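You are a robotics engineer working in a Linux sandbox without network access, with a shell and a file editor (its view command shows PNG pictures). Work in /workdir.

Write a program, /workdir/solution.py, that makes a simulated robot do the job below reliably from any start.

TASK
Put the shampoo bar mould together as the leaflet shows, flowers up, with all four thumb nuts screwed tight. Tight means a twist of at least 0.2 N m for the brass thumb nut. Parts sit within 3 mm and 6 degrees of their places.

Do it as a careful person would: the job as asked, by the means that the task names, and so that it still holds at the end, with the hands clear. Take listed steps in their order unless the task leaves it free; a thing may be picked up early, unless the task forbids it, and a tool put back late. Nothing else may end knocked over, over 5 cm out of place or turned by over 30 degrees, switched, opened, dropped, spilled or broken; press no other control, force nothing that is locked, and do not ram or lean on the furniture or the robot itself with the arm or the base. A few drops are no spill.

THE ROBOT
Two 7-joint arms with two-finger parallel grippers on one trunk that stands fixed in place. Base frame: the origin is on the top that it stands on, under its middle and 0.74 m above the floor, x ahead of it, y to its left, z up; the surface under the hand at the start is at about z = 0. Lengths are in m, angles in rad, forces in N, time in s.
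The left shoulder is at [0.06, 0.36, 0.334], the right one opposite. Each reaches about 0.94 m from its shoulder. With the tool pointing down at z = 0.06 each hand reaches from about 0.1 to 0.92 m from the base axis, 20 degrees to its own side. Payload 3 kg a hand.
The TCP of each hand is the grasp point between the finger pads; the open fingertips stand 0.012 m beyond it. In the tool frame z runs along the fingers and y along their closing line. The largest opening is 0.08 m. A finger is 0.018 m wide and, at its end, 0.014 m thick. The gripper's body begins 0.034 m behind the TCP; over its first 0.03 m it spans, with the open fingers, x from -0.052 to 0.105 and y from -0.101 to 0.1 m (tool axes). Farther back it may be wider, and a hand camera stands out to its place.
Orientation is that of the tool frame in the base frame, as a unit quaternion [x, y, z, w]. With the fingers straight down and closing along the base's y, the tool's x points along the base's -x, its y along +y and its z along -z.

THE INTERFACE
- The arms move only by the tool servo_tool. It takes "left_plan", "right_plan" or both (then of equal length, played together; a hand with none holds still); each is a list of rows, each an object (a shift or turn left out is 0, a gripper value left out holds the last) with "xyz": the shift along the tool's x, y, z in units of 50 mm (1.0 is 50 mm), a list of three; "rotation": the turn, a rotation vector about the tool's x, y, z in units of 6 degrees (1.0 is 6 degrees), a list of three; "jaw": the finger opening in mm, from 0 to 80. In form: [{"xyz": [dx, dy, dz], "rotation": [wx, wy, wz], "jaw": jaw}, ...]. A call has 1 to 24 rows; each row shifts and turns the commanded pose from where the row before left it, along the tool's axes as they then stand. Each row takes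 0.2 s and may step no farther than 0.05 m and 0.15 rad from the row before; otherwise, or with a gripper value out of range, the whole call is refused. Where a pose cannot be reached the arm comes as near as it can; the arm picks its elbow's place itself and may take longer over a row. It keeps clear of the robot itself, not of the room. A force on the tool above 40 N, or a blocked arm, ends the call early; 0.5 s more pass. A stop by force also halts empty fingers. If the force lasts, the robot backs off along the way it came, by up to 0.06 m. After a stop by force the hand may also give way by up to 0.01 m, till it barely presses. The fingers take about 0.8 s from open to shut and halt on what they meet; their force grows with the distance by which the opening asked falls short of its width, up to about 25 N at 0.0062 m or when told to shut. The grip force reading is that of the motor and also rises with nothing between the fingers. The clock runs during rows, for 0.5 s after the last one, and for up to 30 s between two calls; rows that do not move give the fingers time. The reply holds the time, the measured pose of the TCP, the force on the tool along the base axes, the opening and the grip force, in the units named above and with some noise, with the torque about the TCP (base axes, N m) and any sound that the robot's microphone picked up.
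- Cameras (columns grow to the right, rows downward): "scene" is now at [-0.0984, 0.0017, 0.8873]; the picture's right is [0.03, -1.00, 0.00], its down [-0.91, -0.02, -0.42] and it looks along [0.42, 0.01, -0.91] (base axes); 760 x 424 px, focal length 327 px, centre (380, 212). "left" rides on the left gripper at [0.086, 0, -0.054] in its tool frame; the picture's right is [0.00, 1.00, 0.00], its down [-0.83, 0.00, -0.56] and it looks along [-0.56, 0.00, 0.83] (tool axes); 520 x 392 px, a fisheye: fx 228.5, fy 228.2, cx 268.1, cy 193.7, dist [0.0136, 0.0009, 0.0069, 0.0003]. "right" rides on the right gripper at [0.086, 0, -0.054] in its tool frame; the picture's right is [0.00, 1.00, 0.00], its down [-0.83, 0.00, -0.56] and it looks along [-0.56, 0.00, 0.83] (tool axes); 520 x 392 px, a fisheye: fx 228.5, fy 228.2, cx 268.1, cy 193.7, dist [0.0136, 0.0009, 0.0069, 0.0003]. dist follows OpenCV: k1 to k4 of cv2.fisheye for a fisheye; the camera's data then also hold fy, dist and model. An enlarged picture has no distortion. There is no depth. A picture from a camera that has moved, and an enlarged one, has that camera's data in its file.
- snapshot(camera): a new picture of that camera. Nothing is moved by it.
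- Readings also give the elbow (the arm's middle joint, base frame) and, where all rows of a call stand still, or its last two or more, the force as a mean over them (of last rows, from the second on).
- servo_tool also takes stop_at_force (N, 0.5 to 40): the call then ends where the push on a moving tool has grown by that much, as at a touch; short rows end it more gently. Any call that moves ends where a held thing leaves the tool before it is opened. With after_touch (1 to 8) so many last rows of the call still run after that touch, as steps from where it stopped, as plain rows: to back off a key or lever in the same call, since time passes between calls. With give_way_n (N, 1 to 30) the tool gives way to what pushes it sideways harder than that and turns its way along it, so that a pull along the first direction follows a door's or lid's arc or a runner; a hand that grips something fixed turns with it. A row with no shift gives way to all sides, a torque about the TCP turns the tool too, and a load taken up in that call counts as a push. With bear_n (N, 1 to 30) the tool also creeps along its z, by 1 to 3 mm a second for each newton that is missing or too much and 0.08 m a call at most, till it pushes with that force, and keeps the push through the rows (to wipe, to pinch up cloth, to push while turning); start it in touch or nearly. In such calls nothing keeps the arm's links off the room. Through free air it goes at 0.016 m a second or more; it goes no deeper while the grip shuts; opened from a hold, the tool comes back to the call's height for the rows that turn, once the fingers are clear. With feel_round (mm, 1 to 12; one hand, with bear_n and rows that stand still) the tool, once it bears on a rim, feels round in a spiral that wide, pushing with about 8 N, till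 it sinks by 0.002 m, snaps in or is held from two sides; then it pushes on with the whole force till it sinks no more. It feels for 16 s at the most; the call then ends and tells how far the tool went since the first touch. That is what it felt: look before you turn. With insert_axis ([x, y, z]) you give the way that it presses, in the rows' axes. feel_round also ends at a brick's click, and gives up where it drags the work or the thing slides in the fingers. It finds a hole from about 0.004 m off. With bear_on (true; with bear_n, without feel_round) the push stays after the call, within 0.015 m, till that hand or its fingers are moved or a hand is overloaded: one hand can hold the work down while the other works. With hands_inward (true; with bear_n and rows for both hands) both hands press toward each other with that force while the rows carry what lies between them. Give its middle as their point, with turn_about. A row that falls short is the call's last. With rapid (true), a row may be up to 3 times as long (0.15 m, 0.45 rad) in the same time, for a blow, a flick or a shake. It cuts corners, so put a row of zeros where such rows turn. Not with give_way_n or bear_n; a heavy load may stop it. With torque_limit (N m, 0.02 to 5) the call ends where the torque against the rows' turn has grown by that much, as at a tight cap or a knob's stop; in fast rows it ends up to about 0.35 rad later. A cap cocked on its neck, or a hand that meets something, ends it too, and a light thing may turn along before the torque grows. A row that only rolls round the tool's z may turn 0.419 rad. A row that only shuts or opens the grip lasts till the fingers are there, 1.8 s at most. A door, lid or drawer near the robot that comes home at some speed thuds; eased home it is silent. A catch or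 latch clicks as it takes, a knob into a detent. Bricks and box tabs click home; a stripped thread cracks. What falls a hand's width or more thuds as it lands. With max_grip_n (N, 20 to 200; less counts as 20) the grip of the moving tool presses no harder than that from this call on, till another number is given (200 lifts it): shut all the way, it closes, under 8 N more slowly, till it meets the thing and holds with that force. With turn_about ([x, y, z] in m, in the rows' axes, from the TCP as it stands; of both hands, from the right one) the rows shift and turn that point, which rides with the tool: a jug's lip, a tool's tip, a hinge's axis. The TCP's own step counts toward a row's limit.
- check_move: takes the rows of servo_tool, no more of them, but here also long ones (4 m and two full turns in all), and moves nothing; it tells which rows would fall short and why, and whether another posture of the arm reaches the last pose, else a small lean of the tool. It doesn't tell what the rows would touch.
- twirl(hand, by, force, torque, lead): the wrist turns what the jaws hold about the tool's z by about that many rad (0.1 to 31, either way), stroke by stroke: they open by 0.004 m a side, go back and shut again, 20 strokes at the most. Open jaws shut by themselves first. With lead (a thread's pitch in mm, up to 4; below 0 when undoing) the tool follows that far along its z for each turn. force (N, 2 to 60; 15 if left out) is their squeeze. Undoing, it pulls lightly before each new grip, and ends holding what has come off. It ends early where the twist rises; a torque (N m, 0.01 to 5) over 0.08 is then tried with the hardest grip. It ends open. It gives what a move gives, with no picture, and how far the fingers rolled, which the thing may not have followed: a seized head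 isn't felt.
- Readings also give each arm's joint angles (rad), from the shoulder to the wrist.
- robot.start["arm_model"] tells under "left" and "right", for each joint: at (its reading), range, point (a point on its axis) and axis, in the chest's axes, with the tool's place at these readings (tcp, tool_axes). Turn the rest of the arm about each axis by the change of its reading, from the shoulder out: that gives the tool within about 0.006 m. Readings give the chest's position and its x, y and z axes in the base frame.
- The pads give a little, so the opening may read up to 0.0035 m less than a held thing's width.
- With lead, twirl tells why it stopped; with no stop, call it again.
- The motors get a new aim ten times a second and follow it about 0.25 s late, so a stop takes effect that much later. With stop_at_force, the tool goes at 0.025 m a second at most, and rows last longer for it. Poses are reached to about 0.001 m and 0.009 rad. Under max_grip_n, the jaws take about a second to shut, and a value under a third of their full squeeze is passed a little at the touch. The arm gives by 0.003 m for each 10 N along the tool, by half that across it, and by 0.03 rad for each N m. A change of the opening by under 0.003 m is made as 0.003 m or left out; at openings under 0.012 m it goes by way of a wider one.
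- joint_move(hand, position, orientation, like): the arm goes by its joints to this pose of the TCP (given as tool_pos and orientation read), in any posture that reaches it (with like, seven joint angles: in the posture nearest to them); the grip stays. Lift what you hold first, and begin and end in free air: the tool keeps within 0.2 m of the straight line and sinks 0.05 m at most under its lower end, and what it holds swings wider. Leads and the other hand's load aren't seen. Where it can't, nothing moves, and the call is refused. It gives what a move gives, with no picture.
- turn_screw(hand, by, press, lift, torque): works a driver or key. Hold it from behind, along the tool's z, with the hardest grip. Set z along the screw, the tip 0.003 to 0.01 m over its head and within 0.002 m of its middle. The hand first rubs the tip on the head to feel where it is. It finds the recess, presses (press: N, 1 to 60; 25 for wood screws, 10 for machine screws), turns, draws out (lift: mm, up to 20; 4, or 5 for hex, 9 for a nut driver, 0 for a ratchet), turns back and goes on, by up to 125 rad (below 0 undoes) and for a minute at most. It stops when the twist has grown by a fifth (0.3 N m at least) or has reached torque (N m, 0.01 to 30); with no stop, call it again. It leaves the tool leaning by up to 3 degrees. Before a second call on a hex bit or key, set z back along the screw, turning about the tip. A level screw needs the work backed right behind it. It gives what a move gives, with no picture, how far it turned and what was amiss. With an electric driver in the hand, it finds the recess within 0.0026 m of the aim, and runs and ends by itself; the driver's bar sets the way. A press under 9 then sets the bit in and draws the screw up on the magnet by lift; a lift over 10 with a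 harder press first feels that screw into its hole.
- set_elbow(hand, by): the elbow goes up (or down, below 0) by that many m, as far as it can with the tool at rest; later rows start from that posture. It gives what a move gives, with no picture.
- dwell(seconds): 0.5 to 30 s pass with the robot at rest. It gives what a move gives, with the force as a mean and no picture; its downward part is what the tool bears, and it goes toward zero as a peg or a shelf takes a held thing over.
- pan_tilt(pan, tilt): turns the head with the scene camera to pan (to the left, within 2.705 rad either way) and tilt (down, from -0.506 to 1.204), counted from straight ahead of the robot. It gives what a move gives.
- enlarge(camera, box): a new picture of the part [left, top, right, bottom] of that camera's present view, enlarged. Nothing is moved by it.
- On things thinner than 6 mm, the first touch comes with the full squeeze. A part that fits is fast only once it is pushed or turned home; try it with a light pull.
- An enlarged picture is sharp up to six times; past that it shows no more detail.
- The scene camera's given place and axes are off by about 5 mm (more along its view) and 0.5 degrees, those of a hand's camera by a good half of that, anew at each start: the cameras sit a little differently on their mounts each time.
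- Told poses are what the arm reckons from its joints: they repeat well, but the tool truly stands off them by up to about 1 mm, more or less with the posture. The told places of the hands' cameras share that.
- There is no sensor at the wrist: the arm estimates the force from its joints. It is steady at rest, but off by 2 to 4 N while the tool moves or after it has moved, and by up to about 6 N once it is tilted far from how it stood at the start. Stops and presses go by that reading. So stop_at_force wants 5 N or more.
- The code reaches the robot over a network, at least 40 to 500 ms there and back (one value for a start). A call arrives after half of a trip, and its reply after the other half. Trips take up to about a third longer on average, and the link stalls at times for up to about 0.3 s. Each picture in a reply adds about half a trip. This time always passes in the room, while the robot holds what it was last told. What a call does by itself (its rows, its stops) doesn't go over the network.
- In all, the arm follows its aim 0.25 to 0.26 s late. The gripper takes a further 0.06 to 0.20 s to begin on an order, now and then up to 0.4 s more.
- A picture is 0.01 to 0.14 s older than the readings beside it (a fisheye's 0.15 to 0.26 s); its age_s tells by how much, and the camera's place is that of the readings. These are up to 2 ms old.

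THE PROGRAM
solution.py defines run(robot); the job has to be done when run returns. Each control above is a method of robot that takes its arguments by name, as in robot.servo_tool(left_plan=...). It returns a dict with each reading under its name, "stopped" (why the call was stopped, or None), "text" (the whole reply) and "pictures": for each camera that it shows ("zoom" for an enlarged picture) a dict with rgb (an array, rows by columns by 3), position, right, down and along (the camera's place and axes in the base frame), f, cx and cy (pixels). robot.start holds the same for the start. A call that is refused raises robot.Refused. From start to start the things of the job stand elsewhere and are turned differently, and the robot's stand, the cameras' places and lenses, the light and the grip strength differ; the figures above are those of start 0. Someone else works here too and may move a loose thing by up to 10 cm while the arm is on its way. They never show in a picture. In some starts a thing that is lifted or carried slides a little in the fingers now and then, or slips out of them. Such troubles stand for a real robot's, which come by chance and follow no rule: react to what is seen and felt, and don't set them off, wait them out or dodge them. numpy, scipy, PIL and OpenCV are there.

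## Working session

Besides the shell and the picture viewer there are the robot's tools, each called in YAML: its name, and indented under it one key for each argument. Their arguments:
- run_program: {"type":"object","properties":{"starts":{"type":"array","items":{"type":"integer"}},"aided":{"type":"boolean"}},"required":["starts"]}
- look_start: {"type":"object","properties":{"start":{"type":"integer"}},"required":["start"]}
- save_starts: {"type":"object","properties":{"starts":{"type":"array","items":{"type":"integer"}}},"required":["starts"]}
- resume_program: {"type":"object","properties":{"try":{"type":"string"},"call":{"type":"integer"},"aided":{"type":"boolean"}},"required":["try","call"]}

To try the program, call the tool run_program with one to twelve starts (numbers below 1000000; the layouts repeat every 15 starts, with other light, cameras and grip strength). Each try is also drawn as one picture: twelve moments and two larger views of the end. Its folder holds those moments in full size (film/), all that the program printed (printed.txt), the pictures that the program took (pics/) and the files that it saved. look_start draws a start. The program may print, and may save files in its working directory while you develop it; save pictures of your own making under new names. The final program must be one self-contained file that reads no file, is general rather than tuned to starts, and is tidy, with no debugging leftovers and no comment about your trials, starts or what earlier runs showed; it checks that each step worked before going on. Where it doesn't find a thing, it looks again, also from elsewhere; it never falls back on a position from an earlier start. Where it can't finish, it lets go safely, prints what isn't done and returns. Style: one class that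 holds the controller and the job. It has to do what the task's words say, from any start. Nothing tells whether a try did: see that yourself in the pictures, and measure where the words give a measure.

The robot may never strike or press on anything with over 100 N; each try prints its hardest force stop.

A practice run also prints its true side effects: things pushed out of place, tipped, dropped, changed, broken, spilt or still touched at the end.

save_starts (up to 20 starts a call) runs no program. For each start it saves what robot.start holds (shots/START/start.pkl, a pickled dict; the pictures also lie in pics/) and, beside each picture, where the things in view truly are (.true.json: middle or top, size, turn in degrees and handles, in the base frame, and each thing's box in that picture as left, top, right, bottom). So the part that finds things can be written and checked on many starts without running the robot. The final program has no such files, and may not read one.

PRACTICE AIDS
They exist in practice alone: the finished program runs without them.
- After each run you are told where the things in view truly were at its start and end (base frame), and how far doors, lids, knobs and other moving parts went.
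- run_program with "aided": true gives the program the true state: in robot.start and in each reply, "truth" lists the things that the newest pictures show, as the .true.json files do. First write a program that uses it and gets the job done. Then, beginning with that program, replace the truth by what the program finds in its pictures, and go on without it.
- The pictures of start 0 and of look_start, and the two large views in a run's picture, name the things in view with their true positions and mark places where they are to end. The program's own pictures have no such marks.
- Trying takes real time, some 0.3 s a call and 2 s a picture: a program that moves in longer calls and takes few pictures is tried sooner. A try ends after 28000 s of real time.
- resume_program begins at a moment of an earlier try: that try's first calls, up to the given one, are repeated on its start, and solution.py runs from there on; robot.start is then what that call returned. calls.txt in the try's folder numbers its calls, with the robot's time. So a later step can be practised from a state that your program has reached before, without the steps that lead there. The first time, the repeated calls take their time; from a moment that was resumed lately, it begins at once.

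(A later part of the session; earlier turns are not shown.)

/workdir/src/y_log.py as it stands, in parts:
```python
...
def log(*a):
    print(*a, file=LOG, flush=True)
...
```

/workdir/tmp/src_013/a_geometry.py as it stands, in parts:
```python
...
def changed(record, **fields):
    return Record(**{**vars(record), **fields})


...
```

```bash
cd /workdir; cat > tmp/around.sh <<'E'
#!/bin/bash
# around.sh run first last : log lines between calls
awk -v a=$2 -v b=$3 '/^  [0-9]+ [0-9.]+s /{c=$1} c>=a && c<=b' /workdir/runs/$1*/log.txt | grep -v "find_parts" | sed -e 's/stopped in row \([0-9]*\) ([a-z]* hand): the force on the tool changed.*/row \1 force/' -e 's/  */ /g' -e "s/'stop_at_force'/saf/" | cut -c1-${W:-200}
E
chmod +x tmp/around.sh; tmp/around.sh 019_start141 405 450
```

```text
 405 590.3s servo r [ 397.1 268.9 82.1 -104.8 -0. -0.2] w 48.5 F [ 0.3 -1.4 -1.4] T [0.23, -0.1, 0.05] 
 fit#298 v120 measure_loose thumb nut [395.8 270.1 8.2 -0. 0. -0. ] d [-1.3 0.7 0. -0. 0. 0. ] sup 0.83 sure 0.77 n 47 truth-est [ 1.2 -1.1 -0.2] yaw -64.0 tilt 0
 407 592.0s servo r [ 395.9 269.5 47.6 -104.8 -0. -0.2] w 40.5 F [-1.2 0.7 -0.5] T [-0.1, -0.22, 0.13] 
 fit#299 v121 measure_loose thumb nut [396. 270.2 8.3 -0. -0. -0. ] d [ 0.1 0.1 0.1 -0. -0. -0. ] sup 0.79 sure 0.72 n 49 truth-est [ 1. -1.2 -0.3] yaw -64.0 tilt 0
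 409 593.8s servo r [ 396.1 270.3 22.9 -104.8 -0. -0.2] w 40.5 F [ 0.8 0.2 -0.2] T [0.0, 0.0, 0.06] {saf: 8} 
 410 595.0s servo r [ 396. 270.3 23. -104.8 -0. -0.2] w 24.3 F [0.8 0.5 0.1] T [0.0, -0.01, 0.05] 
 411 596.5s servo r [ 395.9 269.7 37.6 -104.8 -0. -0.2] w 24.3 F [ 0.6 0.4 -1.6] T [-0.09, -0.09, -0.03] {saf: 15} 
 412 597.5s servo r [ 395.7 269.6 82.2 -104.8 -0.1 -0.1] w 24.3 F [-0.2 1.1 -0.9] T [-0.02, -0.14, -0.07] 
 413 598.7s servo r [ 396.2 269.2 210. -105. -0.1 -0.1] w 24.3 F [ 0.5 1.4 -0.9] T [-0.21, -0.06, 0.0] 
 414 604.3s joint r [211.3 219.8 210.3 61.5 -0.1 -0.1] w 24.3 F [ 1.1 0.9 -1.5] T [-0.04, 0.11, -0.02] 
 fit#300 v122 measure_base base [289.4 121.9 7. -13.8 -0.1 0.1] d [-1.6 -1.2 -1.2 0.1 -0.1 -0.4] sup 0.77 sure 0.75 n 1021 truth-est [0.6 2.2 1. ] yaw 0.8 tilt 0
 fit#301 v122 measure_held thumb nut [211.9 219.6 195.3 166.5 -0. -0.1] d [-0.1 -0.6 0.5 -0.1 0.1 -0. ] sup 0.98 sure 0.98 n 45 truth-est [ 1.1 1.4 -0.3] yaw -64.5 tilt 0
 fit#302 v122 measure_held thumb nut [212. 219.8 195.1 166.5 0. -0.2] d [-0.3 -0.6 0.7 -0.1 -0. -0. ] sup 0.97 sure 0.95 n 45 truth-est [ 1. 1.2 -0.1] yaw -64.5 tilt 0
 416 606.4s servo r [209.3 220.1 119.3 61.1 -0.2 0. ] w 24.3 F [-0.4 -0.1 -0.7] T [0.03, -0.15, 0.07] 
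 fit#303 v123 measure_base base [288.8 122.9 7.5 -13.6 0. 0.1] d [-0.7 1. -0.7 0.1 -0. 0.2] sup 0.79 sure 0.76 n 1016 truth-est [1.3 1.2 0.6] yaw 0.6 tilt 0
 fit#304 v123 measure_held thumb nut [209.9 220. 104.2 166.1 0.1 -0.3] d [-0.1 -0.6 0.6 -0.1 0. 0. ] sup 0.98 sure 0.98 n 45 truth-est [ 1.1 1.1 -0.2] yaw -64.1 tilt 0
 fit#305 v123 measure_held thumb nut [210.1 220.3 104. 166.1 0.1 -0.5] d [-0.5 -0.6 0.8 -0.1 -0.2 -0. ] sup 0.98 sure 0.98 n 45 truth-est [ 0.9 0.7 -0. ] yaw -64.1 tilt 0
 418 607.6s servo r [208.3 220.8 116.9 61.6 -0.3 -0. ] w 24.3 F [ 0.5 -0.3 -1.2] T [0.08, -0.09, 0.05] 
 419 609.0s servo r [209. 220.6 111.3 61.6 -0.3 -0. ] w 24.0 F [ 0.5 0. -0.2] T [0.1, -0.09, 0.03] {saf: 9} STOP row 4 force
 fit#306 v124 measure_base base [289.9 122.6 7.6 -13.4 0.1 0.1] d [ 1.1 -0.3 -0.6 0.1 0. 0.2] sup 0.79 sure 0.77 n 940 truth-est [0.1 1.5 0.4] yaw 0.4 tilt 0
 fit#307 v124 measure_held thumb nut [209.9 221.2 95.6 166.6 -0.4 1.4] d [-0.9 -0.5 1.2 -0.1 1.7 0. ] sup 0.98 sure 0.98 n 44 truth-est [ 0. -0.3 0.4] yaw -66.6 tilt 3
 fit#308 v124 measure_held thumb nut [209.8 220.9 95.7 166.6 -0.6 1.9] d [-0.6 -0.5 1.1 -0.1 2.2 0. ] sup 0.98 sure 0.98 n 44 truth-est [ 0.1 -0.1 0.3] yaw -66.6 tilt 3
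 421 611.6s servo r [208.8 219.6 107.3 61.6 -0.4 -0.1] w 24.0 F [-0.4 -0.8 8.8] T [-0.22, -0.03, 0.07] {'bear_n': 8} 
 fit#309 v125 measure_base base [289.7 122.7 7.6 -13.3 0.1 0.1] d [-0.1 0.1 -0.6 0.1 0.1 0. ] sup 0.80 sure 0.77 n 918 truth-est [0.2 1.4 0.4] yaw 0.3 tilt 0
 fit#310 v125 measure_held thumb nut [209.4 219.6 92.2 166.6 0.1 -0.1] d [-0.2 -0.5 0.6 -0.1 0.2 0. ] sup 0.98 sure 0.98 n 45 truth-est [ 0.6 0.4 -0.2] yaw -67.6 tilt 0
 fit#311 v125 measure_held thumb nut [209.5 219.9 92. 166.6 0.2 -0.2] d [-0.5 -0.5 0.8 -0.1 0.1 -0. ] sup 0.98 sure 0.98 n 45 truth-est [ 0.5 0.2 -0. ] yaw -67.6 tilt 0
 423 613.5s servo r [208.8 219.6 107.2 61.6 -0.2 -0.1] w 40.0 F [0.6 0.6 0.8] T [-0.1, -0.03, 0.04] 
 424 614.9s servo r [209. 218.6 163. 61.6 -0.2 -0.1] w 40.0 F [0.9 0.9 0.6] T [-0.11, -0.03, -0.01] 
 fit#312 v126 measure_base base [290.1 122.6 7. -13.3 0. 0.1] d [ 0.4 -0.1 -1.2 0.1 -0. 0. ] sup 0.79 sure 0.77 n 1086 truth-est [-0.1 1.4 1. ] yaw 0.3 tilt 0
 fit#313 v126 measure_seated thumb nut [210.2 219.7 91.7 -13.3 -0. 0.3] d [-0. 0. 3.2 0.3 -0.1 0. ] sup 0.75 sure 0.61 n 46 truth-est [-0.2 0.3 0.3] yaw -67.7 tilt 0
 proud 6.0
DONE fill thumb nut fitted 13 call 425 t 615 real 456 s
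 426 616.2s servo r [209. 218.9 206.4 61.6 -0.4 -0.1] w 40.0 F [-0.7 1.1 -2. ] T [0.02, -0.12, 0.01] 
 427 621.2s joint r [ 211. 219.4 209.8 -120.7 -0.1 0.1] w 40.0 F [-0.4 0.3 0. ] T [0.02, -0.14, -0.02] {'unlike': [-0.1, 0.0, 0.1, -0.0, -0.04, 0.0, 0.03]} 
 428 622.4s servo r [ 210.8 219.4 135.8 -120.7 -0.1 0.1] w 34.0 F [-1.1 1.2 0.3] T [-0.03, -0.17, 0.06] 
 fit#314 v127 measure_base base [289.2 123. 8.7 -13.4 -0.2 -0.1] d [-0.9 0.4 0.5 -0.2 -0.2 -0.1] sup 0.75 sure 0.66 n 997 truth-est [ 0.9 0.9 -0.6] yaw 0.4 tilt 0
 fit#315 v127 measure_seated thumb nut [209. 220.7 92.4 -13.4 -0.6 -0.2] d [-0.2 0.1 3. -0.1 -0.4 0. ] sup 0.84 sure 0.78 n 48 truth-est [ 1. -0.7 -0.4] yaw -67.6 tilt 0
 proud 5.9
 430 626.2s servo r [ 208.9 220.4 101.6 -120.5 0. 0. ] w 34.0 F [-1. -0.6 -1.3] T [0.09, -0.15, 0.07] {saf: 10} 
 fit#316 v128 measure_base base [288.1 123.1 8.5 -13.2 -0.2 -0.1] d [-1.1 0.1 0.3 -0.2 -0.2 0.2] sup 0.71 sure 0.64 n 813 truth-est [ 2. 0.8 -0.4] yaw 0.2 tilt 0
 fit#317 v128 measure_seated thumb nut [207.6 220.6 92. -13.2 -0.5 -0.2] d [-0.3 0.2 2.8 -0.1 -0.3 0. ] sup 0.90 sure 0.83 n 48 truth-est [ 2.5 -0.6 -0. ] yaw -67.8 tilt 0
 proud 5.7
 432 628.7s servo r [ 208.7 220.4 101.6 -120.5 0.1 0.1] w 34.0 F [-1.8 0.1 -1.2] T [0.02, -0.41, 0.07] {saf: 10} 
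 433 630.8s servo r [ 207.2 220.6 101.3 -138.2 0.1 0. ] w 24.0 F [-5. 3.2 2.3] T [0.1, -0.37, -0.02] 
 | right hand out of reach, approached as far as the arm can: row 3 (row 3: the arm would meet the robot's body; short by 0.0 m and 0.105 rad)
 434 632.0s servo r [ 207.3 220.6 101.3 -138.2 0.1 -0.1] w 24.0 F [-3.6 -0.3 4.8] T [0.04, -0.41, -0.02] 
 | right hand out of reach, approached as far as the arm can: row 3 (row 3: the arm would meet the robot's body; short by 0.0 m and 0.419 rad)
 435 636.4s servo r [185.5 220.3 97.2 1.3 0.5 -0.5] w 24.3 F [-0.7 0.8 -1.5] T [-0.12, -0.21, 0.12] STOP stopped in row 12 (right hand): the force on the tool passed its limit at 51 N (the readings ar
 436 637.4s servo r [185.7 220.8 97.8 1.6 0.5 -0.6] w 34.0 F [-1.1 1.6 -1.2] T [-0.13, -0.32, -0.04] 
MISHAP the hand was held up at a thumb nut [([0.175, 0.072, 0.095], 32.0, 0), ([0.246, -0.12, 0.015], -90.0, 0), ([0.154, -0.183, 0.007], -39.0, 0), ([0.21, 0.22, 0.099], 99.0, 0)]
 437 638.8s servo r [185.5 220.8 210.4 1.5 0.5 -0.6] w 34.0 F [-1.4 1.7 -0.8] T [-0.2, -0.2, -0.09] 
 438 643.4s joint r [ 533.9 -387.3 598.1 2.3 4.4 8.9] w 34.0 F [-1.9 1.5 0.1] T [-0.14, -0.16, -0.08] 
 fit#318 v129,130,131,132 find_base base [273.3 126.8 7.3 -10.8 -0.5 -0. ] d [-14.9 3.7 -0.9 -0.1 -0.5 2.4] sup 0.89 sure 0.85 n 1974 truth-est [ 1.1 0.1 -0.2] yaw -0.2 tilt 1
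SURVEY missing []
 thumb nut [ 245.5 -121.2 8.2 -0. -0. -0. ] truth-est [ 0.5 1.2 -0.2] yaw -90.0 tilt 0
 thumb nut [ 153. -185.1 0. -0. -0. -0. ] truth-est [ 1. 2.1 -0. ] yaw -39.0 tilt 0
 444 650.5s joint r [ 188. 220.2 209.7 -118.3 0.4 0.1] w 34.0 F [-0.4 -0.8 0.4] T [0.12, -0.13, -0.01] 
 445 651.8s servo r [ 188.2 220.3 134.8 -118.5 -0.1 0.1] w 34.0 F [-0.4 0.7 0.1] T [-0.03, -0.23, 0.03] 
 fit#323 v133 measure_base base [272.6 126.7 8.1 -11.2 -0.4 -0.1] d [-0.6 -0.1 -0.1 -0.1 -0.4 -0.4] sup 0.76 sure 0.66 n 980 truth-est [ 1.7 0.2 -1. ] yaw 0.2 tilt 1
 fit#324 v133 measure_seated thumb nut [188.3 221.2 90.5 -11.2 -0.9 -0.1] d [-0.3 0.1 2. -0.2 -0.4 0. ] sup 0.87 sure 0.84 n 48 truth-est [ 0.8 -1.2 -0.5] yaw 48.2 tilt 1
 proud 4.9
 447 654.0s servo r [ 188.3 220.6 116.6 -118.5 0. 0. ] w 34.0 F [-0.7 0.4 0.1] T [0.02, -0.16, 0.13] {saf: 10} 
 | right hand out of reach, approached as far as the arm can: row 5 (row 5: the arm would meet the robot's body; short by 0.005 m and 0.0 rad)
MISHAP the hand was held up on its way [([0.161, 0.071, 0.092], 35.0, 1), ([0.246, -0.12, 0.015], -90.0, 0), ([0.154, -0.183, 0.007], -39.0, 0), ([0.189, 0.22, 0.097], -143.0, 1)]
 448 655.2s servo r [ 188.9 220.3 209.3 -118.5 -0.1 0.1] w 34.0 F [-0.3 0.4 -0.4] T [0.02, -0.08, 0.0] 
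 449 659.9s joint r [ 533.2 -386.8 598.1 2.4 4.6 8.8] w 34.0 F [-0.1 0.6 1.7] T [-0.05, -0.07, -0.04] 
 fit#325 v134,135,136,137 find_base base [273.2 126.8 7.3 -10.8 -0.5 -0. ] d [ 0.6 0.1 -0.9 -0.1 -0.4 0.4] sup 0.89 sure 0.86 n 1973 truth-est [ 1.1 0.1 -0.3] yaw -0.2 tilt 1
SURVEY missing []
 thumb nut [ 245.5 -121.1 8.2 -0. -0. -0. ] truth-est [ 0.5 1.1 -0.2] yaw -90.0 tilt 0
 thumb nut [ 153. -185.1 0. 0. -0. -0. ] truth-est [ 1. 2.1 -0. ] yaw -39.0 tilt 0
```

View /workdir/runs/019_start141/film.png

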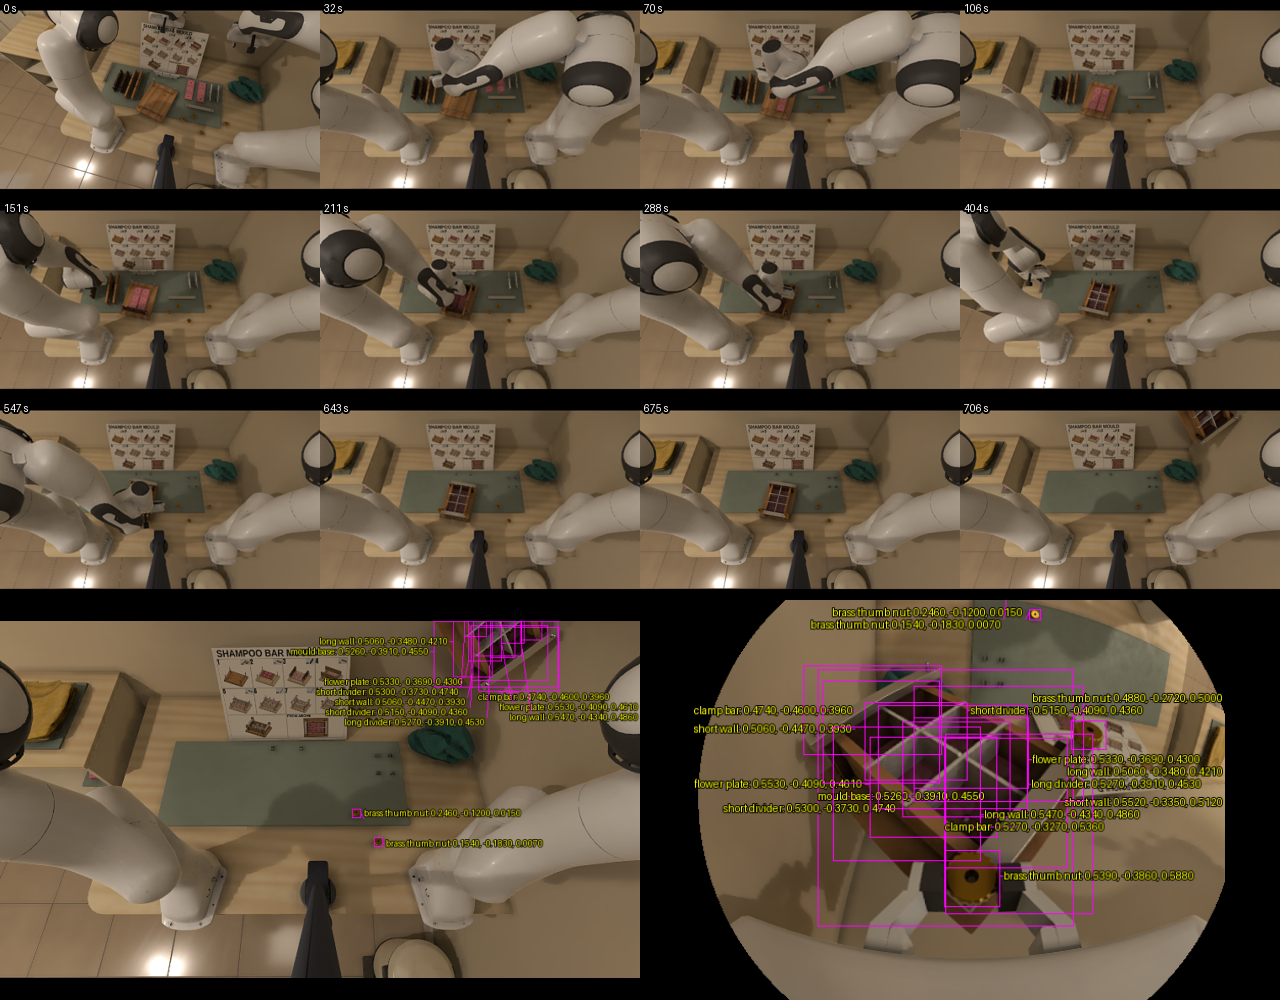

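```bash
cd /workdir && for r in 136 138 139; do grep "^DONE" runs/019_start$r/log.txt | awk '{printf "%s/%s t%s r%s | ", $2,$3,$(NF-3),$(NF-1)}'; echo; echo; done; grep -h "meet the robot" runs/019_*/log.txt | cut -c1-200 | sort | uniq -c | sort -rn | head -20; grep -c "meet the robot" runs/019_*/log.txt; grep -h "out of reach" runs/019_*/log.txt | grep -v "meet the robot" | cut -c1-220 | head
```

```text
set_up/fitted t67 r273 | fill/flower t95 r131 | fill/flower t145 r219 | fill/short t193 r325 | fill/short t222 r166 | fill/long t252 r146 | fill/long t279 r151 | fill/long t303 r137 | fill/short t350 r228 | fill/short t432 r424 | fill/clamp t463 r154 | fill/clamp t570 r423 | fill/thumb t604 r179 | screw/thumb t668 r330 | fill/thumb t699 r190 | screw/thumb t786 r1119 | screw/thumb t851 r795 | fill/thumb t885 r308 | screw/thumb t940 r649 | fill/thumb t966 r239 | screw/thumb t1060 r1204 | screw/thumb t1097 r504 | clear_away/fitted t1101 r27 | 

set_up/fitted t39 r184 | fill/flower t81 r229 | fill/flower t113 r165 | fill/short t148 r228 | fill/short t184 r208 | fill/long t214 r175 | fill/long t246 r183 | fill/long t306 r404 | fill/short t350 r245 | fill/short t384 r203 | fill/clamp t462 r429 | fill/clamp t496 r179 | fill/thumb t532 r192 | screw/thumb t591 r336 | fill/thumb t702 r939 | screw/thumb t804 r1378 | screw/thumb t860 r757 | fill/thumb t895 r369 | screw/thumb t957 r757 | fill/thumb t988 r314 | screw/thumb t1087 r1219 | screw/thumb t1136 r495 | clear_away/fitted t1141 r19 | 

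set_up/fitted t38 r180 | fill/flower t69 r152 | fill/flower t99 r151 | fill/short t128 r190 | fill/short t157 r176 | fill/long t189 r182 | fill/long t217 r161 | fill/long t245 r171 | fill/short t275 r184 | fill/short t303 r169 | fill/clamp t393 r418 | fill/clamp t435 r189 | fill/thumb t468 r206 | screw/thumb t525 r393 | fill/thumb t647 r560 | screw/thumb t738 r1223 | screw/thumb t789 r673 | fill/thumb t864 r673 | screw/thumb t923 r673 | fill/thumb t978 r530 | screw/thumb t1077 r1310 | screw/thumb t1126 r577 | clear_away/fitted t1131 r29 | 

      4       | right hand out of reach, approached as far as the arm can: row 3 (row 3: the arm would meet the robot's body; short by 0.0 m and 0.419 rad)
      3       | right hand out of reach, approached as far as the arm can: row 3 (row 3: the arm would meet the robot's body; short by 0.005 m and 0.0 rad)
      2       | right hand out of reach, approached as far as the arm can: row 5 (row 5: the arm would meet the robot's body; short by 0.005 m and 0.0 rad)
      2       | right hand out of reach, approached as far as the arm can: row 2 (row 2: the arm would meet the robot's body; short by 0.004 m and 0.0 rad)
      2       | left hand out of reach, approached as far as the arm can: row 3 (row 3: the arm would meet the robot's body; short by 0.004 m and 0.0 rad)
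      2       | left hand out of reach, approached as far as the arm can: row 1 (row 1: the arm would meet the robot's body; short by 0.005 m and 0.0 rad)
      1       | right hand out of reach, approached as far as the arm can: row 8 (row 8: the arm would meet the robot's body; short by 0.0 m and 0.384 rad)
      1       | right hand out of reach, approached as far as the arm can: row 3 (row 3: the arm would meet the robot's body; short by 0.0 m and 0.105 rad)
      1       | left hand out of reach, approached as far as the arm can: row 4 (row 4: the arm would meet the robot's body; short by 0.004 m and 0.0 rad)
      1       | left hand out of reach, approached as far as the arm can: row 3 (row 3: the arm would meet the robot's body; short by 0.008 m and 0.0 rad)
runs/019_start135/log.txt:0
runs/019_start136/log.txt:0
runs/019_start138/log.txt:5
runs/019_start139/log.txt:3
runs/019_start141/log.txt:8
runs/019_start143/log.txt:3
runs/019_start144/log.txt:0
runs/019_start149/log.txt:0
```

```bash
cd /workdir && grep -h "^##" runs/019_start136/log.txt runs/019_start138/log.txt runs/019_start139/log.txt | cut -c1-150; grep -A3 "twirl" runs/019_start136/log.txt | cut -c1-400 | head
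```

```text
## before t 758 nut [0.349, 0.219, 0.094] -137.0 [0.087, 0.101] bar 0 [0.074, 0.087] base [97.0]
## free t 769 nut [0.349, 0.219, 0.094] -10.0 [0.087, 0.101] bar 0 [0.074, 0.087] base [96.0]
## met t 778 nut [0.349, 0.219, 0.093] -128.0 [0.086, 0.1] bar 0 [0.074, 0.088] base [96.0]
## met t 784 nut [0.349, 0.219, 0.093] -132.0 [0.086, 0.1] bar 0 [0.074, 0.088] base [96.0]
## before t 801 nut [0.198, 0.202, 0.094] -136.0 [0.087, 0.102] bar 0 [0.074, 0.088] base [96.0]
## free t 815 nut [0.198, 0.202, 0.094] -14.0 [0.087, 0.101] bar 0 [0.074, 0.087] base [97.0]
## free t 826 nut [0.198, 0.202, 0.093] 123.0 [0.086, 0.1] bar 0 [0.074, 0.086] base [97.0]
## met t 832 nut [0.198, 0.202, 0.093] 123.0 [0.086, 0.1] bar 0 [0.074, 0.086] base [97.0]
## met t 838 nut [0.198, 0.202, 0.093] 123.0 [0.086, 0.1] bar 0 [0.074, 0.086] base [97.0]
## twirled t 850 nut [0.198, 0.202, 0.093] 123.0 [0.086, 0.1] bar 0 [0.074, 0.086] base [97.0]
## before t 1019 nut [0.372, 0.021, 0.095] 91.0 [0.088, 0.102] bar 0 [0.074, 0.087] base [97.0]
## free t 1030 nut [0.372, 0.021, 0.094] -145.0 [0.087, 0.101] bar 0 [0.074, 0.087] base [97.0]
## free t 1042 nut [0.372, 0.021, 0.094] -23.0 [0.087, 0.101] bar 0 [0.074, 0.087] base [97.0]
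## met t 1051 nut [0.372, 0.021, 0.093] -156.0 [0.086, 0.1] bar 1 [0.074, 0.088] base [97.0]
## met t 1057 nut [0.372, 0.021, 0.093] -160.0 [0.086, 0.1] bar 1 [0.074, 0.088] base [97.0]
## before t 1068 nut [0.221, 0.003, 0.095] -147.0 [0.088, 0.102] bar 1 [0.074, 0.088] base [97.0]
## free t 1078 nut [0.222, 0.003, 0.095] -23.0 [0.088, 0.102] bar 0 [0.074, 0.088] base [97.0]
## met t 1088 nut [0.222, 0.003, 0.094] 149.0 [0.087, 0.101] bar 0 [0.074, 0.087] base [97.0]
## met t 1094 nut [0.222, 0.003, 0.094] 82.0 [0.087, 0.101] bar 0 [0.074, 0.087] base [97.0]
## before t 762 nut [0.262, 0.268, 0.095] -179.0 [0.088, 0.102] bar 0 [0.074, 0.087] base [-48.0]
## free t 773 nut [0.263, 0.268, 0.094] -56.0 [0.087, 0.101] bar 0 [0.074, 0.087] base [-48.0]
## free t 787 nut [0.262, 0.268, 0.093] 69.0 [0.086, 0.1] bar 0 [0.074, 0.087] base [-48.0]
## met t 794 nut [0.262, 0.268, 0.093] 13.0 [0.086, 0.1] bar 1 [0.074, 0.088] base [-48.0]
## met t 800 nut [0.262, 0.268, 0.093] 7.0 [0.086, 0.1] bar 1 [0.074, 0.088] base [-48.0]
## before t 817 nut [0.149, 0.167, 0.095] 94.0 [0.088, 0.102] bar 1 [0.074, 0.088] base [-48.0]
## free t 829 nut [0.149, 0.167, 0.094] -138.0 [0.087, 0.101] bar 0 [0.074, 0.087] base [-48.0]
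## met t 839 nut [0.149, 0.167, 0.094] 69.0 [0.087, 0.101] bar 0 [0.074, 0.087] base [-48.0]
## met t 846 nut [0.149, 0.167, 0.094] -11.0 [0.086, 0.101] bar 0 [0.074, 0.087] base [-48.0]
## twirled t 858 nut [0.149, 0.167, 0.093] -50.0 [0.086, 0.1] bar 0 [0.074, 0.086] base [-48.0]
## before t 1047 nut [0.397, 0.119, 0.095] -147.0 [0.088, 0.102] bar 0 [0.074, 0.087] base [-48.0]
## free t 1058 nut [0.397, 0.119, 0.094] -17.0 [0.087, 0.101] bar 0 [0.074, 0.087] base [-48.0]
## free t 1069 nut [0.397, 0.119, 0.093] 108.0 [0.086, 0.1] bar 0 [0.074, 0.087] base [-48.0]
## met t 1077 nut [0.397, 0.119, 0.093] 33.0 [0.086, 0.1] bar 1 [0.074, 0.088] base [-48.0]
## met t 1083 nut [0.397, 0.119, 0.093] 31.0 [0.086, 0.1] bar 1 [0.074, 0.088] base [-48.0]
## before t 1096 nut [0.284, 0.017, 0.095] -145.0 [0.088, 0.102] bar 1 [0.074, 0.088] base [-48.0]
## free t 1107 nut [0.284, 0.017, 0.094] -23.0 [0.087, 0.101] bar 0 [0.074, 0.087] base [-48.0]
## free t 1119 nut [0.285, 0.017, 0.094] 102.0 [0.087, 0.101] bar 0 [0.074, 0.087] base [-48.0]
## met t 1126 nut [0.285, 0.017, 0.093] 77.0 [0.086, 0.1] bar 0 [0.074, 0.086] base [-48.0]
## met t 1133 nut [0.285, 0.017, 0.093] 77.0 [0.086, 0.1] bar 0 [0.074, 0.086] base [-48.0]
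## before t 710 nut [0.25, 0.197, 0.094] -139.0 [0.087, 0.101] bar 0 [0.075, 0.087] base [164.0]
## free t 720 nut [0.248, 0.196, 0.094] -16.0 [0.087, 0.101] bar 0 [0.075, 0.087] base [164.0]
## met t 729 nut [0.249, 0.196, 0.093] -137.0 [0.086, 0.1] bar 1 [0.074, 0.088] base [164.0]
## met t 735 nut [0.249, 0.196, 0.093] -151.0 [0.086, 0.1] bar 1 [0.074, 0.088] base [164.0]
## before t 760 nut [0.207, 0.049, 0.094] 11.0 [0.087, 0.101] bar 0 [0.074, 0.087] base [164.0]
## met t 768 nut [0.207, 0.049, 0.093] -101.0 [0.086, 0.1] bar 0 [0.074, 0.086] base [164.0]
## met t 774 nut [0.206, 0.05, 0.093] -153.0 [0.086, 0.1] bar 0 [0.074, 0.086] base [164.0]
## twirled t 787 nut [0.206, 0.05, 0.093] -161.0 [0.086, 0.1] bar 0 [0.074, 0.086] base [164.0]
## before t 1033 nut [0.441, 0.139, 0.095] 150.0 [0.088, 0.102] bar 0 [0.074, 0.086] base [164.0]
## free t 1045 nut [0.441, 0.139, 0.094] -86.0 [0.087, 0.101] bar 0 [0.074, 0.086] base [164.0]
## free t 1056 nut [0.441, 0.139, 0.094] 37.0 [0.087, 0.101] bar 0 [0.074, 0.086] base [163.0]
## met t 1068 nut [0.44, 0.139, 0.093] -164.0 [0.086, 0.1] bar 1 [0.074, 0.088] base [164.0]
## met t 1074 nut [0.44, 0.139, 0.093] -166.0 [0.086, 0.1] bar 1 [0.074, 0.088] base [164.0]
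## before t 1086 nut [0.397, -0.007, 0.095] -157.0 [0.088, 0.102] bar 1 [0.074, 0.088] base [164.0]
## free t 1099 nut [0.396, -0.008, 0.094] -29.0 [0.087, 0.101] bar 0 [0.074, 0.087] base [163.0]
## free t 1110 nut [0.396, -0.008, 0.093] 96.0 [0.086, 0.1] bar 0 [0.074, 0.086] base [163.0]
## met t 1116 nut [0.396, -0.008, 0.093] 54.0 [0.086, 0.1] bar 0 [0.074, 0.086] base [163.0]
## met t 1122 nut [0.396, -0.007, 0.093] 54.0 [0.086, 0.1] bar 0 [0.074, 0.086] base [163.0]
  557 849.6s twirl r [197.3 200.7 101.6  34.9  -0.    0.1] w 38.1 F [-0.5 -0.8 -0.8] T [0.0, 0.22, -0.06] {'by': 1.5, 'force': 25, 'torque': 0.5, 'lead': 1} 
      | fingers rolled: 1.501 / strokes: 2
## twirled t 850 nut [0.198, 0.202, 0.093] 123.0 [0.086, 0.1] bar 0 [0.074, 0.086] base [97.0]
  559 851.1s servo r [196.9 200.5 161.4  34.9  -0.    0.1] w 38.1 F [-1.  -1.6 -1.3] T [-0.04, -0.01, -0.14]  
DONE screw thumb nut fitted 13 call 559 t 851 real 795 s
TAKE thumb nut [ 163.5 -176.9    0.1   -0.    -0.    -0. ] left grip [ 0.   0.  14.5  0.   0.   0. ] roll 0 cost 1.5 open 40/40 drop 0.0 goal [ 221.2    1.7   87.  -173.3    0.1    0.2]
```

```bash
cd /workdir && for r in 138 139 141 143; do echo == $r; grep -B1 "meet the robot" runs/019_start$r/log.txt | grep -v "^--" | sed 's/  */ /g; s/out of reach, approached as far as the arm can//' | paste - - | cut -c1-250; done
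```

```text
== 138
 261 414.2s servo r [ 183.9 199.1 110.6 -137.7 0.4 0. ] w 19.5 F [ 0.4 -0.5 0.2] T [0.0, 0.23, 0.11] {'stop_at_force': 9} 	 | right hand : row 3 (row 3: the arm would meet the robot's body; short by 0.005 m and 0.0 rad)
 267 420.4s servo r [ 183.5 197.9 110. -137.7 0.4 0. ] w 19.5 F [0.5 0.6 0.4] T [-0.04, 0.17, 0.03] {'stop_at_force': 9} 	 | right hand : row 3 (row 3: the arm would meet the robot's body; short by 0.005 m and 0.0 rad)
 273 426.2s servo r [ 184.2 200. 111.4 -137.2 0.3 0.2] w 19.5 F [-1.1 0.1 2.3] T [-0.09, 0.23, 0.3] {'stop_at_force': 9} 	 | right hand : row 2 (row 2: the arm would meet the robot's body; short by 0.004 m and 0.0 rad)
 279 432.0s servo r [ 182.7 199. 111.5 -137.7 0.2 0.2] w 19.5 F [-1. 1.3 1. ] T [-0.22, 0.17, 0.1] {'stop_at_force': 9} 	 | right hand : row 2 (row 2: the arm would meet the robot's body; short by 0.004 m and 0.0 rad)
 285 437.9s servo r [ 184.8 198.6 109.4 -137.7 0.2 0.2] w 19.5 F [-1.4 0.2 0.4] T [-0.08, 0.11, 0.09] {'stop_at_force': 9} 	 | right hand : row 3 (row 3: the arm would meet the robot's body; short by 0.005 m and 0.0 rad)
== 139
 357 538.3s servo l [ 69.1 -220.4 39.8 -134.9 -24.9 0. ] w 40.3 F [1.4 1.5 0.7] T [-0.36, 0.02, -0.15] {'stop_at_force': 8} 	 | left hand : row 1 (row 1: the arm would meet the robot's body; short by 0.005 m and 0.0 rad)
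 368 557.3s servo l [ 77.4 -214.5 45.8 45. 35.1 -0.1] w 40.3 F [ 1.6 2.6 -0.4] T [-0.48, 0.05, 0.03] 	 | left hand : row 3 (row 3: the arm would meet the robot's body; short by 0.008 m and 0.0 rad)
 381 578.4s servo l [ 69.4 -220.3 44.4 -120. -25. -9. ] w 40.3 F [1.8 0.2 0.4] T [-0.27, 0.0, 0.08] {'stop_at_force': 8} 	 | left hand : row 1 (row 1: the arm would meet the robot's body; short by 0.005 m and 0.0 rad)
== 141
 433 630.8s servo r [ 207.2 220.6 101.3 -138.2 0.1 0. ] w 24.0 F [-5. 3.2 2.3] T [0.1, -0.37, -0.02] 	 | right hand : row 3 (row 3: the arm would meet the robot's body; short by 0.0 m and 0.105 rad)
 434 632.0s servo r [ 207.3 220.6 101.3 -138.2 0.1 -0.1] w 24.0 F [-3.6 -0.3 4.8] T [0.04, -0.41, -0.02] 	 | right hand : row 3 (row 3: the arm would meet the robot's body; short by 0.0 m and 0.419 rad)
 447 654.0s servo r [ 188.3 220.6 116.6 -118.5 0. 0. ] w 34.0 F [-0.7 0.4 0.1] T [0.02, -0.16, 0.13] {'stop_at_force': 10} 	 | right hand : row 5 (row 5: the arm would meet the robot's body; short by 0.005 m and 0.0 rad)
 458 669.8s servo r [ 189. 220.9 117.4 -142.2 -0. 0.1] w 34.0 F [-1.2 0.2 -0.4] T [0.08, -0.3, 0.09] {'stop_at_force': 10} 	 | right hand : row 5 (row 5: the arm would meet the robot's body; short by 0.005 m and 0.0 rad)
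 472 691.2s servo r [187.6 220.6 102.8 73.3 -0.3 -0.2] w 24.8 F [-2.7 -0.2 2. ] T [0.08, -0.15, 0.14] 	 | right hand : row 8 (row 8: the arm would meet the robot's body; short by 0.0 m and 0.384 rad)
 473 692.4s servo r [187.7 220.7 102.8 73.2 -0.3 -0.2] w 24.8 F [-2.5 -1.5 4.1] T [0.07, -0.16, 0.12] 	 | right hand : row 3 (row 3: the arm would meet the robot's body; short by 0.0 m and 0.419 rad)
 474 693.6s servo r [187.8 220.7 102.8 73.2 -0.3 -0.2] w 24.8 F [-2.3 -1.3 4. ] T [0.09, -0.16, 0.11] 	 | right hand : row 3 (row 3: the arm would meet the robot's body; short by 0.0 m and 0.419 rad)
 475 694.8s servo r [187.8 220.7 102.8 73.2 -0.3 -0.2] w 24.8 F [-2.2 -1.3 4. ] T [0.09, -0.16, 0.11] 	 | right hand : row 3 (row 3: the arm would meet the robot's body; short by 0.0 m and 0.419 rad)
== 143
 536 888.8s servo l [ 215.7 -363.8 46.8 30.5 34.8 -8.9] w 40.0 F [-1.6 2.3 1.1] T [0.03, -0.14, 0.11] 	 | left hand : row 3 (row 3: the arm would meet the robot's body; short by 0.004 m and 0.0 rad)
 548 909.5s servo l [ 215.6 -363.2 46.5 30.6 34.9 -9.3] w 40.0 F [0.2 0.5 2.5] T [0.0, -0.02, -0.04] 	 | left hand : row 3 (row 3: the arm would meet the robot's body; short by 0.004 m and 0.0 rad)
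 562 935.5s servo l [ 204.2 -376.5 38.2 -166.9 -14.3 4.3] w 40.0 F [-0.8 2.4 1.7] T [-0.08, -0.13, 0.11] {'stop_at_force': 8} 	 | left hand : row 4 (row 4: the arm would meet the robot's body; short by 0.004 m and 0.0 rad)
```

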